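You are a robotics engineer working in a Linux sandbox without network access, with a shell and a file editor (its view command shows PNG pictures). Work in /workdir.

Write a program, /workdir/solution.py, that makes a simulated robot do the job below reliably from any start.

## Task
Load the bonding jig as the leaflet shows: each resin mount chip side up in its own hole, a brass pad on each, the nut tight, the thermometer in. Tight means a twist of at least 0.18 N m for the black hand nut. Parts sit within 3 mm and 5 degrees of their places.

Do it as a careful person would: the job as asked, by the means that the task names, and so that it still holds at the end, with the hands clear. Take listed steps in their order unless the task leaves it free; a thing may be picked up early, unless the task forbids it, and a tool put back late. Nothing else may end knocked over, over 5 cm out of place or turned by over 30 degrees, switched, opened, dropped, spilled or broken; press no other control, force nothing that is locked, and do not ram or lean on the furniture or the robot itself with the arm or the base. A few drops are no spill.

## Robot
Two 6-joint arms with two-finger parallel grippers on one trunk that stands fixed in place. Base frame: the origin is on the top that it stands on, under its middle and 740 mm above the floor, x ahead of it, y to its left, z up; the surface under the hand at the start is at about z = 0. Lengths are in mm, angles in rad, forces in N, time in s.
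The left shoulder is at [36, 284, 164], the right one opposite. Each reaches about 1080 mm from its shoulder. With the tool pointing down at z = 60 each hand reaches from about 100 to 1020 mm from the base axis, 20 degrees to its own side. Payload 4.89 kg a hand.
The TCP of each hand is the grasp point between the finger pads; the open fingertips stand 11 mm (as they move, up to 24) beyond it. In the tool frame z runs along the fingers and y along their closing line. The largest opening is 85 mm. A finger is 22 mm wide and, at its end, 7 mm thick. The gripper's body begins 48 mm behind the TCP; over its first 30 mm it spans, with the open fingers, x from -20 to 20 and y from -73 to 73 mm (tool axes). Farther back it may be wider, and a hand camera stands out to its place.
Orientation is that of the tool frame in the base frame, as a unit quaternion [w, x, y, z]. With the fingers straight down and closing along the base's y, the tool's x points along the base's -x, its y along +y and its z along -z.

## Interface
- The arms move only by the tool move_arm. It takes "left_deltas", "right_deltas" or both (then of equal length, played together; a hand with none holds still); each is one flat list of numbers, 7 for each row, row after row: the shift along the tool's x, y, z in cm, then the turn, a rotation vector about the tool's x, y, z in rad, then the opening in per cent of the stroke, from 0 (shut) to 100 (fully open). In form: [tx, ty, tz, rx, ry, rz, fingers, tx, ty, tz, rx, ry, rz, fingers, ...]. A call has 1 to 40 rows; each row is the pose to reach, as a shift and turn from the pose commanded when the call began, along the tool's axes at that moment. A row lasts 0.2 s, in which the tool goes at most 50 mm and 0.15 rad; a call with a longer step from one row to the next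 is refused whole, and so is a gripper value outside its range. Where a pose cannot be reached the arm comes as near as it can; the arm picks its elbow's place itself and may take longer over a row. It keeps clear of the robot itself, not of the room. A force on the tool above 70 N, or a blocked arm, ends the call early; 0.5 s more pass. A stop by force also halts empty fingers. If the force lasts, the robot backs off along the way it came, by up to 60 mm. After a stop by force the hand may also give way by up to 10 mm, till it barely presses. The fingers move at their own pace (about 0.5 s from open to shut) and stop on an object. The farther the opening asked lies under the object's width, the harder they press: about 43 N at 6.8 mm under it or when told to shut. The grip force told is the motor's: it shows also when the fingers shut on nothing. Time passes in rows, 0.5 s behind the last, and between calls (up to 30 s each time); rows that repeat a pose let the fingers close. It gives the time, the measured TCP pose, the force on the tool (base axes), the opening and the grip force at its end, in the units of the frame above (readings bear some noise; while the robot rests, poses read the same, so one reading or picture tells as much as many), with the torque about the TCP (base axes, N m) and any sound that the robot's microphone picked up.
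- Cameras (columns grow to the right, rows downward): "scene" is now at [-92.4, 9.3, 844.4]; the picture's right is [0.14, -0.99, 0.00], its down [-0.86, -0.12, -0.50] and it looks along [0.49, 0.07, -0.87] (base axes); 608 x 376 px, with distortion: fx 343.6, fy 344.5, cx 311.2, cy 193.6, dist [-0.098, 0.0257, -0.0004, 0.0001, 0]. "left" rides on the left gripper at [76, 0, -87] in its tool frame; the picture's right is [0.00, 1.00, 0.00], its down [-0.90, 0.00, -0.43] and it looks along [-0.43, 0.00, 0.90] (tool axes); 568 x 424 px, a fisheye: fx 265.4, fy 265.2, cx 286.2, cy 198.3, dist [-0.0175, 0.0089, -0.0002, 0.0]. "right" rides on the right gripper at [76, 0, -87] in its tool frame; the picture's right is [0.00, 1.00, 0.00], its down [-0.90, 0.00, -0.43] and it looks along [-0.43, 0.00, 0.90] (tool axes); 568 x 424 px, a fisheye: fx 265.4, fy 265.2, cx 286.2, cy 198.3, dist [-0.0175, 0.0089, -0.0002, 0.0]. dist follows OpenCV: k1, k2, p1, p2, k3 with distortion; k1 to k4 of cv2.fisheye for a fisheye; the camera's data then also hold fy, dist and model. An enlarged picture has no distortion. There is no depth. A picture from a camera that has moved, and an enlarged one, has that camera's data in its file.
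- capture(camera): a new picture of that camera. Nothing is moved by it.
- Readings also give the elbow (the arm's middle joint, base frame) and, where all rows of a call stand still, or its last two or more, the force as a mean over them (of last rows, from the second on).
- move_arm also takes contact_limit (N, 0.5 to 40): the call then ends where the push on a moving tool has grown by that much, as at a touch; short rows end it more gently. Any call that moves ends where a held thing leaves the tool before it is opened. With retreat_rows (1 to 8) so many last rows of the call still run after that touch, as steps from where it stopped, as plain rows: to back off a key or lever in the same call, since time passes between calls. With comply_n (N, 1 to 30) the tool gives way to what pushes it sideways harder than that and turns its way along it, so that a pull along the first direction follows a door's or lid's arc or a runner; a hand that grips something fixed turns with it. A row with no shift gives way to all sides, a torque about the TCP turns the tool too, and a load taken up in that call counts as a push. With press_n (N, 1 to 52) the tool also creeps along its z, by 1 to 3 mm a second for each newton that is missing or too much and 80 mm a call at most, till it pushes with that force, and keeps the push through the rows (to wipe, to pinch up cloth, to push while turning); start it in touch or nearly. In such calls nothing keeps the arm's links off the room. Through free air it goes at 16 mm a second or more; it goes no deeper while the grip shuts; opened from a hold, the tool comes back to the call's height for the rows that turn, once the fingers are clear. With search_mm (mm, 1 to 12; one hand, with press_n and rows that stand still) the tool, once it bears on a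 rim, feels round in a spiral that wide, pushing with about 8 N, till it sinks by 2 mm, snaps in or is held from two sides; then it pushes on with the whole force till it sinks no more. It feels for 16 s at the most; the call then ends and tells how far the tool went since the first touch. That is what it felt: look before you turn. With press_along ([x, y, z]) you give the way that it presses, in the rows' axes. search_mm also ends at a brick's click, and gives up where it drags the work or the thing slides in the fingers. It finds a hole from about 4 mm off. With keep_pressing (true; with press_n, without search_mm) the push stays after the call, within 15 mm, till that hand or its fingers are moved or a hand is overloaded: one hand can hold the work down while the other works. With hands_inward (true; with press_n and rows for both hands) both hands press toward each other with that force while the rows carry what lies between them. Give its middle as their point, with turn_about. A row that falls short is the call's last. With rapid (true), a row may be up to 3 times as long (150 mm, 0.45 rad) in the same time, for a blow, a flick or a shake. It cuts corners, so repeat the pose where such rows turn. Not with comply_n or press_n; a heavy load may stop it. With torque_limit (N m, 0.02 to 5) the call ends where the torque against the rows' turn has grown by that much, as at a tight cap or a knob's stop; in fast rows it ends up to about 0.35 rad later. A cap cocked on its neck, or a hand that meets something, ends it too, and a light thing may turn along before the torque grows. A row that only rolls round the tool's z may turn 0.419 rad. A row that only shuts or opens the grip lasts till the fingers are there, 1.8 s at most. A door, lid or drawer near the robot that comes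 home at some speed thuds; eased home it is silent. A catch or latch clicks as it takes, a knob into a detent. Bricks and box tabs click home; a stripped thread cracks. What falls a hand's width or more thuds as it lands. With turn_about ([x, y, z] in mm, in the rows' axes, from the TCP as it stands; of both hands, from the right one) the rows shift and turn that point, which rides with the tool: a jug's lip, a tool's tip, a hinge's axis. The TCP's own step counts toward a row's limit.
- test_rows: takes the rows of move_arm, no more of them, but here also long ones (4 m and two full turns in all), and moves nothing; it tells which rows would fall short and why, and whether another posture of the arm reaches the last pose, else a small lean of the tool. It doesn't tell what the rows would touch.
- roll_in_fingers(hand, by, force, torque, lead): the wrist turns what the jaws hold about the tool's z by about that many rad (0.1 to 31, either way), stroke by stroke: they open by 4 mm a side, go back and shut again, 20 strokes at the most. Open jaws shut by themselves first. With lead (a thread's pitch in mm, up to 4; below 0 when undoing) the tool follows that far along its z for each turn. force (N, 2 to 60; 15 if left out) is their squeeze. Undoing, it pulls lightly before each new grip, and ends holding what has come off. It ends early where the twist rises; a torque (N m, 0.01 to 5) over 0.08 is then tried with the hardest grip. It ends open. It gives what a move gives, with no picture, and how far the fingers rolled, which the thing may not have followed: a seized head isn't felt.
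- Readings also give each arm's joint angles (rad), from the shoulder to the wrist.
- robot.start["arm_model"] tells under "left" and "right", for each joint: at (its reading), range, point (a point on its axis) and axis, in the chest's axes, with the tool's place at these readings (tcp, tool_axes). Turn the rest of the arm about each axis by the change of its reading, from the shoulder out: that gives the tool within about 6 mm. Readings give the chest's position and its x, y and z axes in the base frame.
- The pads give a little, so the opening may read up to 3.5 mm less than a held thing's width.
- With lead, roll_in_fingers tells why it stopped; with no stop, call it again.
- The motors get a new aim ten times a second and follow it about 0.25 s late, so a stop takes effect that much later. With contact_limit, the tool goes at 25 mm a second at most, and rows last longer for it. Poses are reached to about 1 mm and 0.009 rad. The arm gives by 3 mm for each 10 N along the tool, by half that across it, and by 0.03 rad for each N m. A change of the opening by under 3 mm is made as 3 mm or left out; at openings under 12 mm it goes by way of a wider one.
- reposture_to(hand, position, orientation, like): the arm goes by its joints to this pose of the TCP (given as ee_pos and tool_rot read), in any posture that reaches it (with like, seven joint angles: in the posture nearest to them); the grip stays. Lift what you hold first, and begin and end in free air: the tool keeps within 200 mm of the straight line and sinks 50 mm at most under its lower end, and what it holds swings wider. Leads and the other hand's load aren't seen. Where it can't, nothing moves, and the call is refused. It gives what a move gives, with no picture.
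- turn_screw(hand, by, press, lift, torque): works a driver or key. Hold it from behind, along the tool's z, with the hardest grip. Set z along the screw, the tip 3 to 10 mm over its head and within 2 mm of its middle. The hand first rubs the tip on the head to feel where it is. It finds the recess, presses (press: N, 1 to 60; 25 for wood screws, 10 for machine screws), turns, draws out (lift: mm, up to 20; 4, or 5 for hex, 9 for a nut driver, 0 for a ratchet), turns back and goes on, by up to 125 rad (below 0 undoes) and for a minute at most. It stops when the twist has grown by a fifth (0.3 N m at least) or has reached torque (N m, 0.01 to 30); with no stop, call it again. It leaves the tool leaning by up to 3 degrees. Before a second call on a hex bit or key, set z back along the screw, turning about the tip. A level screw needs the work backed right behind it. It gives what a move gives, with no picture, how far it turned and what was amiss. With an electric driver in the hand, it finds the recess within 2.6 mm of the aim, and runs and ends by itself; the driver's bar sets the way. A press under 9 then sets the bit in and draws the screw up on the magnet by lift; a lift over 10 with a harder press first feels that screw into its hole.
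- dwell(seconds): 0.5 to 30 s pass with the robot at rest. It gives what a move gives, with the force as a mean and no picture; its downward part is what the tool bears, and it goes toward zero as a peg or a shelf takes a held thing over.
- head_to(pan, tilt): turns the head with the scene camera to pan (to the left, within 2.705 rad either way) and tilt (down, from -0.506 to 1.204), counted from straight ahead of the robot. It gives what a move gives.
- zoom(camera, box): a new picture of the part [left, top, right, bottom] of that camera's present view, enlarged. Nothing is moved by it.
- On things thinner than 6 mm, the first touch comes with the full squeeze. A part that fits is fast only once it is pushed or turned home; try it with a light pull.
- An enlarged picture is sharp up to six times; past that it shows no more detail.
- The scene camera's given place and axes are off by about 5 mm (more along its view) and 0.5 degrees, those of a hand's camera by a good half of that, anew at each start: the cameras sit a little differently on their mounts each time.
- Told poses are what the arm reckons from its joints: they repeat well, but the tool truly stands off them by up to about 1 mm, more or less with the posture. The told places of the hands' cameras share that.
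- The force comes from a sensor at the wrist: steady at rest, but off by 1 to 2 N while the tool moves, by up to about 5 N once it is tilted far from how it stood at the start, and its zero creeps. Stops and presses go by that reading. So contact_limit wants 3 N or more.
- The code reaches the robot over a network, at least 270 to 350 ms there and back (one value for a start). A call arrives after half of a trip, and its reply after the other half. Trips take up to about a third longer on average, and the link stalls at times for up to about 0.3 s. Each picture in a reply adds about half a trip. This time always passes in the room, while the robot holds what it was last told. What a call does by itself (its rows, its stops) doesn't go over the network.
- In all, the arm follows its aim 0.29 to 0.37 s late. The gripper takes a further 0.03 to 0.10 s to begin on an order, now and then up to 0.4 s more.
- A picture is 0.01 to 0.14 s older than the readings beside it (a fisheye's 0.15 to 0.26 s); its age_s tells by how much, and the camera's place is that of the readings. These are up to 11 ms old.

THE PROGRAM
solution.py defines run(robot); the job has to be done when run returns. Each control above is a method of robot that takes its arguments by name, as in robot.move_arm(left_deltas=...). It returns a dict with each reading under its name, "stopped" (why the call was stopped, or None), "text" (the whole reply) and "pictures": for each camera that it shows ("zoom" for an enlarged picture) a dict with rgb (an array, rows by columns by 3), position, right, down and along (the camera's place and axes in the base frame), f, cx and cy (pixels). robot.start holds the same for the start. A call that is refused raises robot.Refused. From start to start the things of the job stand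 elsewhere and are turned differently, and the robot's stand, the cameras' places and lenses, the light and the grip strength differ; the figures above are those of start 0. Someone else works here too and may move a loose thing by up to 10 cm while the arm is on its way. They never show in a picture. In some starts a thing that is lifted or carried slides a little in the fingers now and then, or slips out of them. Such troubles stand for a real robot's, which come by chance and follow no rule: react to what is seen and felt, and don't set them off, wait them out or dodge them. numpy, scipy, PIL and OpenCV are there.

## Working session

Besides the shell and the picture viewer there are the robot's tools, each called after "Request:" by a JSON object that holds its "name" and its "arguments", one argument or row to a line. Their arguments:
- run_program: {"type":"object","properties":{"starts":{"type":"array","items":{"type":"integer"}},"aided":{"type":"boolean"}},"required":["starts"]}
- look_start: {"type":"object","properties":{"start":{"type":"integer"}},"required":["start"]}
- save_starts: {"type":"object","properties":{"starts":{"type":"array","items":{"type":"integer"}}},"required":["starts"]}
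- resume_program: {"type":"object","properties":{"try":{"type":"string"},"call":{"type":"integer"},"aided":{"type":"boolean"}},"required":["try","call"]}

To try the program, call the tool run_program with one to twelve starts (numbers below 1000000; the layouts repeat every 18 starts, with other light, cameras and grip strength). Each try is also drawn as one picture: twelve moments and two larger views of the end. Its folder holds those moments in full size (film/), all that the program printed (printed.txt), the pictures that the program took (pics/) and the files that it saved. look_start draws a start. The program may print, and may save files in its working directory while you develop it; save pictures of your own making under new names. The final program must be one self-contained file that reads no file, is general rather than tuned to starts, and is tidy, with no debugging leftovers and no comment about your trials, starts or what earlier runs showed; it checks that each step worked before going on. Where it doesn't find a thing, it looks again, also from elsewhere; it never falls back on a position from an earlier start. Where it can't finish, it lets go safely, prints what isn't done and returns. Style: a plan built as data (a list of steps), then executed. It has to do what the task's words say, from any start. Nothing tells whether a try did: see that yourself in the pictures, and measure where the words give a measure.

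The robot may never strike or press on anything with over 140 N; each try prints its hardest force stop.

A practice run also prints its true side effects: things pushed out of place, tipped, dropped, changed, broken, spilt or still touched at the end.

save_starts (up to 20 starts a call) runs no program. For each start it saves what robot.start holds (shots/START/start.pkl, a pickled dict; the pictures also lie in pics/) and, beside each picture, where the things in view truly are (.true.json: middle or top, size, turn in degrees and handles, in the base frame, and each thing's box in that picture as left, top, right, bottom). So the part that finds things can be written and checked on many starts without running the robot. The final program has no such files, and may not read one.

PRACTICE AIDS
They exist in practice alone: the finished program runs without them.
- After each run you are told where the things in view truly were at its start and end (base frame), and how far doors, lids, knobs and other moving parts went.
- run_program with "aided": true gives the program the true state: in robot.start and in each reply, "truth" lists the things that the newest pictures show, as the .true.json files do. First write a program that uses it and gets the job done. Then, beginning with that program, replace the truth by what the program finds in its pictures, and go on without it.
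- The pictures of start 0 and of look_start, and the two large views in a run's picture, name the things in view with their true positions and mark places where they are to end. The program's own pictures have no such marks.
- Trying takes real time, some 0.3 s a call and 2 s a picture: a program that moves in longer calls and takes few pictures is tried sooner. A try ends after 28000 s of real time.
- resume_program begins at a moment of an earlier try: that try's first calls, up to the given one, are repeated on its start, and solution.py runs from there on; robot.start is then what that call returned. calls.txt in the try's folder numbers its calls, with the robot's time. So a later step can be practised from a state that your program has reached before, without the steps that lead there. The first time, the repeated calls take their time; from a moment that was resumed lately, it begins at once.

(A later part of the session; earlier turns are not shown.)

```bash
cd /workdir; grep -v ' pic ' runs/010_start0/log.txt | cut -c1-230
```

```text
   5   11.1   13 scene [392.98,76.39,0] 0.652 [576.58,122.16,0.00] -0.054 0.837
   7   19.7   22 find_jig [390.48,64.57,-5.83] 0.001 0.831
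  12   33.6   36 calibrated right [0.38,-1.93,-7.22] [0.56,0.32,0.29] [390.67,69.33,0] 0.001 ((0.840 [0.04,-0.04,-0.19]) (0.800 [-0.03,-0.04,0.09]) (0.810 [-0.01,0.03,-0.09]))
  14   41.6   48 survey [390.67,-185.67,0] ((pale 62 [466,-118,5] 0.810) (red 12 [506,-226,7] 0.880) (black 19 [447,-255,7] 0.830) (brass 18 [268,-163,7] 0.790) (brass 18 [286,-106,7] 0.780) (brass 18 [286,-257,7] 0.770) (brass 18
  17   57.8   63 find_jig [391.46,71.58,-3.85] -0.004 0.827
  22   71.7   78 calibrated left [0.92,2.57,-3.28] [-2.05,-1.05,-0.88] [390.22,70.16,0] -0.003 ((0.790 [0.02,0.07,0.02]) (0.840 [0.08,-0.03,-0.28]) (0.820 [-0.05,-0.05,0.08]))
  24   77.0   88 survey [390.22,325.16,0] ((pale 62 [466,-118,5] 0.810) (red 12 [506,-226,7] 0.880) (black 19 [447,-255,7] 0.830) (brass 18 [268,-163,7] 0.790) (brass 18 [286,-106,7] 0.780) (brass 18 [286,-257,7] 0.770) (brass 18 
  24   77.0   88 == locating disc
  25   77.0   92 transfer left cost 1.870 rank 0 lean 0.550 0.550 roll (-0.115 232.506) (0.356 275.061)
  27   85.2   96 examine [454.77,355.01,8.79] 0.137 0.934
  27   85.2   96    -> [454.80,355.01,8.00] 0.000 0.878
  28   85.2   97 transfer left cost 1.836 rank 0 lean 0.550 0.550 roll (-0.115 231.705) (0.356 275.061)
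  32   93.7  105 grip 25.800 [-0.03,0.11,0.24] [0.90,0.50,-0.80]
  34   97.7  113 jig [389.82,70.26,-0.04] -0.004 [0.01,-1.05,0] 0.758 279
  35   97.7  115 load [0.73,0.27,-0.17] [-0.02,0.01,-0.02] 0.914 235 25.800
  37  103.0  122 above [-0.83,0.05,0.22] entry 96.036 [1.30,0.80,-2.20]
  39  115.3  142 lowered True [-0.23,-0.05,1.66] [1.20,0.60,-2.70]
  43  121.1  149 jig [389.89,70.06,0.47] -0.003 [0.29,-0.65,0] 0.824 606
  43  121.1  149 check [0.32,0.06,1.41] 0.347 0.108 0.878 314
  43  121.1  149 == blue mount
  44  121.1  150 transfer left cost 0.545 rank 0 lean 0.200 0.200 roll (-0.711 46.265) (-0.855 265.839)
  46  126.8  156 examine [291.80,421.12,7.41] 0.422 0.642
  46  126.8  156    -> [291.53,421.16,8.00] 0.000 0.617
  47  126.8  156 transfer left cost 0.521 rank 0 lean 0.200 0.200 roll (-0.696 45.018) (-0.855 265.839)
  51  135.2  163 grip 30.000 [0.47,0.16,-0.22] [0.20,0.10,0.60]
  53  142.3  174 jig [390.28,70.22,0.36] -0.003 [0.12,0.47,0] 0.778 499
  54  142.3  175 load [0.13,0.31,0.14] [0.03,-0.38,0.04] 0.693 270 30.000
  54  142.3  175 guide [0.53,0.05,-0.00] 0.791 257
  56  147.5  180 above [-0.91,-0.04,-0.30] entry 8.824 [-0.20,-0.40,0.20]
  57  150.0  188 lowered True [0.39,-0.34,2.72] [1.10,0,0.60]
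  61  155.7  198 jig [390.35,70.16,0.67] -0.004 [-0.22,0.87,0] 0.774 554
  61  155.7  198 check [-0.25,0.03,0.40] 1.907 -0.001 0.764 42
  61  155.7  198 == orange mount
  62  155.7  199 transfer left cost 0.272 rank 0 lean 0.000 0.000 roll (-1.431 62.710) (-0.781 197.052)
  64  161.1  203 examine [350.64,319.53,7.47] 0.766 0.841
  64  161.1  203    -> [350.41,319.92,8.00] 0.000 0.784
  65  161.1  204 transfer left cost 0.252 rank 0 lean 0.000 0.000 roll (-1.418 62.836) (-0.781 197.052)
  69  169.4  210 grip 29.600 [0.19,0.58,-0.30] [0.10,-0.60,0.50]
  71  174.2  218 jig [390.82,69.65,0.01] -0.004 [0.49,-0.60,0] 0.705 590
  72  174.2  220 load [-0.76,0.23,0.60] [-0.23,-0.90,-0.01] 0.696 274 29.600
  72  174.2  220 guide [0.53,0.03,0.00] 0.715 281
  74  179.7  225 above [0.12,0.24,0.38] entry 9.201 [-0.60,0.10,-0.30]
  75  182.1  232 lowered True [0.02,-0.36,2.98] [-0.10,0,0.50]
  79  187.6  241 jig [390.36,69.86,0.59] -0.004 [-0.61,-0.41,0] 0.712 740
  79  187.6  241 check [1.69,-0.03,0.64] 1.131 -0.002 0.732 55
  79  187.6  241 == green mount
  80  187.6  241 transfer left cost 0.338 rank 0 lean 0.000 0.000 roll (-1.175 93.878) (-1.400 210.268)
  82  191.3  244 examine [350.55,244.80,7.58] 0.833 0.823
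  82  191.3  244    -> [350.28,245.13,8.00] 0.000 0.777
  83  191.3  245 transfer left cost 0.337 rank 0 lean 0.000 0.000 roll (-1.170 93.508) (-1.400 210.268)
  87  199.7  252 grip 29.600 [0.22,-0.23,0.20] [-0.50,-0.60,0.20]
  89  203.8  258 jig [390.31,70.12,0.24] -0.004 [-0.68,0.01,0] 0.757 567
  90  203.8  260 load [-0.81,0.28,4.17] [-0.07,-0.77,-0.01] 0.716 264 29.300
  90  203.8  260 guide [0.85,0.06,-0.00] 0.794 256
  92  209.2  266 above [0.09,-0.52,-0.18] entry 8.991 [-0.10,-0.70,0.60]
  93  212.0  273 lowered True [-0.11,0.08,0.31] [-0.60,-0.20,0.80]
  97  217.8  281 jig [390.09,70.03,0.04] -0.003 [-2.32,-0.77,0] 0.718 761
  97  217.8  281 check [1.69,0.11,0.54] 1.591 -0.002 0.706 59
  97  217.8  281 == yellow mount
  98  217.8  281 transfer left cost 0.351 rank 0 lean 0.000 0.000 roll (-0.095 43.438) (0.180 251.657)
 100  223.8  286 examine [288.00,245.03,7.16] 0.583 0.665
 100  223.8  286    -> [287.49,245.13,8.00] 0.000 0.617
 101  223.8  287 transfer left cost 0.258 rank 0 lean 0.000 0.000 roll (-0.080 43.889) (0.180 251.657)
 105  232.0  294 grip 29.600 [0.91,0.27,-0.00] [-0.60,-0.70,0.50]
 107  236.5  301 jig [390.49,70.27,-0.00] -0.004 [0.18,-1.02,0] 0.749 611
 108  236.5  302 load [-1.25,0.09,0.48] [-0.05,-0.80,-0.00] 0.714 273 29.600
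 108  236.5  302 guide [0.54,0.09,0.00] 0.744 239
 110  241.5  307 above [-0.01,-0.30,-0.18] entry 9.153 [0.50,-0.30,-0.30]
 111  244.0  316 lowered True [0.19,-0.50,2.97] [0.50,0.30,1]
 115  249.4  324 jig [390.59,70.47,0.10] -0.003 [0.44,-0.88,0] 0.743 657
 115  249.4  324 check [-0.11,0.04,2.06] 1.250 -0.000 0.810 45
 115  249.4  324 == black mount
 116  249.4  324 transfer left cost 0.371 rank 0 lean 0.000 0.000 roll (-0.654 48.313) (-0.258 267.514)
 118  254.6  329 examine [350.89,395.22,7.28] 0.580 0.605
 118  254.6  329    -> [350.45,395.31,8.00] 0.000 0.559
 119  254.6  329 transfer left cost 0.371 rank 0 lean 0.000 0.000 roll (-0.639 48.147) (-0.258 267.514)
 123  262.7  335 grip 29.600 [0.15,0.39,0.20] [-0.60,-0.60,1.10]
 125  269.1  343 jig [390.56,70.27,0.06] -0.003 [-0.23,-1.73,0] 0.736 594
 126  269.1  345 load [-0.78,0.32,1.07] [-0.14,-0.54,-0.00] 0.653 274 29.600
 126  269.1  345 guide [0.41,0.26,0.00] 0.739 226
 128  274.0  349 above [-0.02,-0.50,-0.07] entry 9.058 [0.20,-0.30,0]
 129  276.6  358 lowered True [-0.02,0.30,1.68] [-0.30,-0.40,0.50]
 133  282.1  368 jig [390.21,70.07,-0.14] -0.003 [-0.11,-0.76,0] 0.711 688
 133  282.1  368 check [-0.38,2.47,1.24] 4.116 0.004 0.594 43
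 133  282.1  368 == red mount
 134  282.1  369 transfer left cost 0.589 rank 0 lean 0.200 0.200 roll (-0.802 47.399) (-0.872 284.793)
 136  287.5  374 examine [275.58,327.07,7.20] 0.412 0.766
 136  287.5  374    -> [275.33,327.24,8.00] 0.000 0.710
 137  287.5  375 transfer left cost 0.580 rank 0 lean 0.200 0.200 roll (-0.777 47.180) (-0.872 284.793)
 141  295.9  381 grip 29.600 [0.50,0.16,-0.32] [0.30,0.30,0]
 143  301.8  391 jig [390.26,70.35,0.00] -0.003 [-0.67,0.12,0] 0.666 622
 144  301.8  392 load [-0.35,0.25,0.59] [-0.06,-0.50,-0.08] 0.688 270 29.600
 144  301.8  392 guide [0.29,0.41,-0.00] 0.668 198
 146  306.9  397 above [0.45,-0.11,0.07] entry 9.163 [-0.60,0.30,-0.70]
 147  309.5  405 lowered True [-0.05,-0.31,2.73] [0.70,0.10,0.60]
 151  314.9  415 jig [390.45,70.74,0.26] -0.003 [-0.82,0.11,0] 0.685 682
 151  314.9  415 check [-0.03,0.02,0.56] 0.308 -0.001 0.770 41
 151  314.9  415 == pad on the blue mount
 153  321.2  420 transfer right cost 0.719 rank 0 lean 0.000 0.000 roll (-0.472 88.933) (-0.773 281.135)
 155  327.2  426 examine [268.79,-162.42,7.57] 0.666 0.746
 155  327.2  426    -> [268.82,-162.46,8.00] 0.000 0.693
 156  327.2  427 transfer right cost 0.420 rank 0 lean 0.000 0.000 roll (-0.468 90.237) (-0.773 281.135)
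 160  335.5  434 grip 13.700 [0.18,0.46,-0.18] [-0.40,0.70,0.50]
 162  339.2  440 jig [390.78,69.85,-0.25] 0.004 [-0.43,1.16,0] 0.623 754
 163  339.2  442 load [0.65,-0.44,-0.29] [-0.24,0.54,0.00] 0.647 241 13.700
 163  339.2  442 guide [0.20,0.30,0.00] 0.681 53
 165  344.2  446 above [-0.12,-0.26,0.28] entry 3.189 [-1.50,0,-1]
 166  346.3  451 lowered True [-0.12,0.44,1.37] [-0.20,-0.40,1.10]
 170  351.6  458 jig [391.06,69.47,-0.21] 0.001 [-1.21,0.08,0] 0.628 928
 170  351.6  458 check [-0.03,0.92,0.69] 0.809 0.010 0.836 106
 170  351.6  458 == pad on the orange mount
 171  351.6  459 transfer right cost 0.577 rank 0 lean 0.000 0.000 roll (-0.331 144.920) (-0.566 286.328)
 173  355.8  462 examine [286.71,-105.48,7.45] 0.765 0.783
 173  355.8  462    -> [286.70,-105.49,8.00] 0.000 0.722
 174  355.8  463 transfer right cost 0.563 rank 0 lean 0.000 0.000 roll (-0.327 145.897) (-0.566 286.328)
 178  364.3  470 grip 14.100 [0.40,-0.01,0.12] [-0.70,-0.80,1.50]
 180  368.6  477 jig [391.05,69.39,-0.22] 0.001 [-0.32,0.55,0] 0.653 766
 181  368.6  479 load [0.11,-0.45,0.15] [-0.32,0.51,0.02] 0.689 228 14.100
 181  368.6  479 guide [1.40,0.31,-0.00] 0.594 55
 183  373.5  484 above [0.03,0.43,0.15] entry 3.209 [-0.90,-0.40,-0.30]
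 184  375.7  488 lowered True [-0.27,0.63,1.25] [0.10,0.10,0.70]
 188  380.9  496 jig [391.06,69.31,-0.15] 0.002 [-0.74,1.54,0] 0.647 926
 188  380.9  496 check [1.12,0.49,-0.10] 0.805 0.002 0.804 102
 188  380.9  496 == pad on the green mount
 189  380.9  497 transfer right cost 0.664 rank 0 lean 0.000 0.000 roll (0.137 40.847) (-0.018 260.418)
 191  386.4  501 examine [286.51,-255.42,7.48] 0.890 0.730
 191  386.4  501    -> [286.30,-255.48,8.00] 0.000 0.636
 192  386.4  502 transfer right cost 0.664 rank 0 lean 0.000 0.000 roll (0.130 42.161) (-0.018 260.418)
 196  394.7  509 grip 14.100 [0.20,-0.32,-0.28] [-0.80,-0.50,0.90]
 198  401.3  519 jig [390.78,69.44,0.19] 0.001 [0.01,0.77,0] 0.690 758
 199  401.3  520 load [-0.07,-0.43,10.80] [-0.51,0.99,0.02] 0.704 237 13.700
 199  401.3  520 guide [1.45,0.32,-0.00] 0.665 43
 201  406.2  524 above [0.11,0.29,-0.59] entry 2.812 [-0.50,-0.10,-1.20]
 202  408.3  530 lowered False [0.31,-0.31,0.02] [-1.20,-0.20,4.90]
 206  414.0  539 jig [390.85,69.35,0.05] -0.000 [-0.34,1.15,0] 0.676 790
 206  414.0  539 check [1.73,0.08,-0.46] 0.337 0.003 0.754 88
 206  414.0  539 == pad on the yellow mount
 207  414.0  540 transfer right cost 0.685 rank 0 lean 0.000 0.000 roll (0.689 95.054) (0.055 258.412)
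 209  420.2  545 examine [354.09,-255.91,8.49] 0.615 0.773
 209  420.2  545    -> [354.35,-255.69,8.00] 0.000 0.712
 210  420.2  546 transfer right cost 0.685 rank 0 lean 0.000 0.000 roll (0.672 95.571) (0.055 258.412)
 214  428.5  553 grip 14.100 [0.15,-0.11,-0.18] [-0.30,-0.60,1]
 216  434.7  562 jig [390.79,69.46,0.13] -0.000 [-1.42,0.51,0] 0.723 796
 217  434.7  563 load [-0.43,-0.59,0.34] [0.08,0.48,-0.00] 0.707 223 14.100
 217  434.7  563 guide [0.23,0.20,-0.00] 0.807 43
 219  439.6  568 above [-0.63,-0.08,-0.24] entry 2.928 [-0.50,-0.30,-0.40]
 220  441.8  572 lowered False [0.97,0.52,0.59] [-2.30,-0.50,5.30]
 224  447.9  582 jig [390.62,69.09,0.07] -0.000 [-1.77,0.88,0] 0.706 829
 224  447.9  582 check [0.06,-0.18,2.50] 1.054 0.007 0.677 89
 224  447.9  582 == pad on the black mount
 225  447.9  583 transfer right cost 0.651 rank 0 lean 0.000 0.000 roll (0.022 189.851) (-0.407 282.530)
 227  452.5  586 examine [354.49,-105.82,7.95] 0.643 0.703
 227  452.5  586    -> [354.59,-105.76,8.00] 0.000 0.663
 228  452.5  587 transfer right cost 0.636 rank 0 lean 0.000 0.000 roll (0.019 190.402) (-0.407 282.530)
 232  460.8  594 grip 14.100 [0.41,0.16,0.12] [0,-0.10,0.80]
 234  464.8  601 jig [390.67,69.48,0.35] 0.001 [-0.65,0.82,0] 0.729 826
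 235  464.8  603 load [-0.18,-0.38,-0.15] [-0.08,0.26,-0.00] 0.647 239 14.100
 235  464.8  603 guide [-0.28,1.94,-0.00] 0.651 43
 237  469.7  607 above [-0.46,-0.23,-0.05] entry 2.670 [-0.10,-0.20,-0.70]
 238  471.8  613 lowered True [0.04,0.17,0.72] [-0.70,-1.20,1.20]
 242  477.1  621 jig [390.70,69.42,0.03] 0.001 [-0.99,1.54,0] 0.714 858
 242  477.1  621 check [-0.17,1.44,0.14] 1.312 -0.001 0.814 88
 242  477.1  621 == pad on the red mount
 243  477.1  622 transfer right cost 0.466 rank 0 lean 0.000 0.000 roll (-0.059 136.554) (0.104 282.063)
 245  481.6  626 examine [354.45,-180.58,7.71] 0.780 0.678
 245  481.6  626    -> [354.45,-180.60,8.00] 0.000 0.625
 246  481.6  627 transfer right cost 0.466 rank 0 lean 0.000 0.000 roll (-0.057 137.559) (0.104 282.063)
 250  490.0  633 grip 14.100 [0.05,0.30,0.22] [-1.20,-0.30,1.20]
 252  494.2  641 jig [390.44,69.66,0.76] 0.001 [-0.27,0.92,0] 0.663 829
 253  494.2  642 load [0.04,-0.37,-0.59] [-0.53,0.14,-0.16] 0.679 230 14.100
 253  494.2  642 guide [0.19,0.39,0.00] 0.684 56
 255  499.3  647 above [-0.30,-0.30,-0.11] entry 2.232 [-0.30,-0.40,-0.30]
 256  501.6  653 lowered True [0.20,0.60,0.93] [-0.80,-0.50,0.60]
 260  507.0  660 jig [390.72,69.73,0.27] 0.004 [-1.56,2.04,0] 0.660 1086
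 260  507.0  660 check [-0.32,0.11,0.55] 0.777 0.002 0.702 104
 260  507.0  660 == pressure plate
 261  507.0  661 transfer right cost 0.944 rank 0 lean 0.200 0.200 roll (0.371 284.859) (0.037 248.599)
 263  511.2  664 examine [465.76,-118.25,7.52] 0.117 0.883
 263  511.2  664    -> [465.69,-118.33,8.00] 0.000 0.857
 264  511.2  665 transfer right cost 0.931 rank 0 lean 0.200 0.200 roll (0.371 285.099) (0.037 248.599)
 268  519.7  672 grip 30.000 [0.17,0.39,-0.22] [-1.40,-0.60,1.30]
 269  522.0  676    STOPPED move_arm stopped in row 7 (right hand): the held thing left the tool; the commanded pose is now the measured one
 270  526.7  681 finished
```

View /workdir/runs/010_start0/film.png

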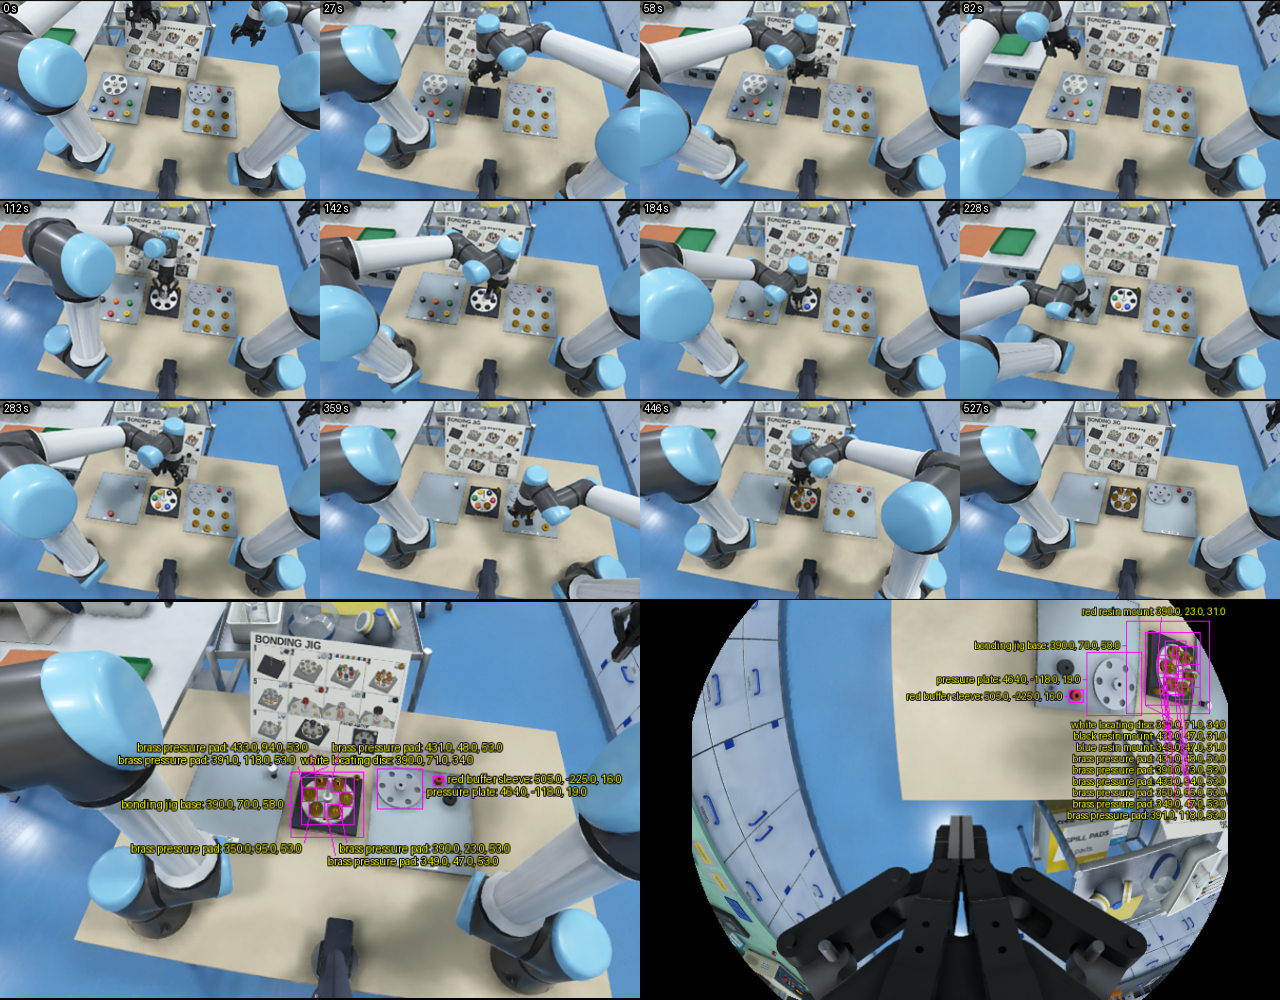

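```bash
cd /workdir && wc -l src/*.py dev/*.py && ls runs
```

```text
  110 src/a_head.py
  203 src/b_shapes.py
  269 src/c_vision.py
  198 src/d_arm.py
  187 src/e_scene.py
   68 src/f_grasp.py
  370 src/g_job.py
   10 dev/build.py
   59 dev/debug.py
   66 dev/dims.py
   51 dev/dims2.py
   23 dev/leaf.py
   20 dev/lib.py
   25 dev/meas.py
   15 dev/mont.py
   35 dev/p1.py
   17 dev/p2.py
   16 dev/p3.py
   31 dev/p4.py
   40 dev/p5.py
   42 dev/probe_lib.py
   41 dev/reach.py
   27 dev/t_plan.py
   10 dev/t_small.py
   18 dev/t_survey0.py
   21 dev/t_survey1.py
 1972 total
002_start0
003_start0
003_start3
004_start0
005_start0
006_start1
006_start11
006_start12
006_start13
006_start14
006_start16
006_start3
006_start4
006_start5
006_start7
006_start8
006_start9
007_start0
008_start0
009_start0
010_start0
```

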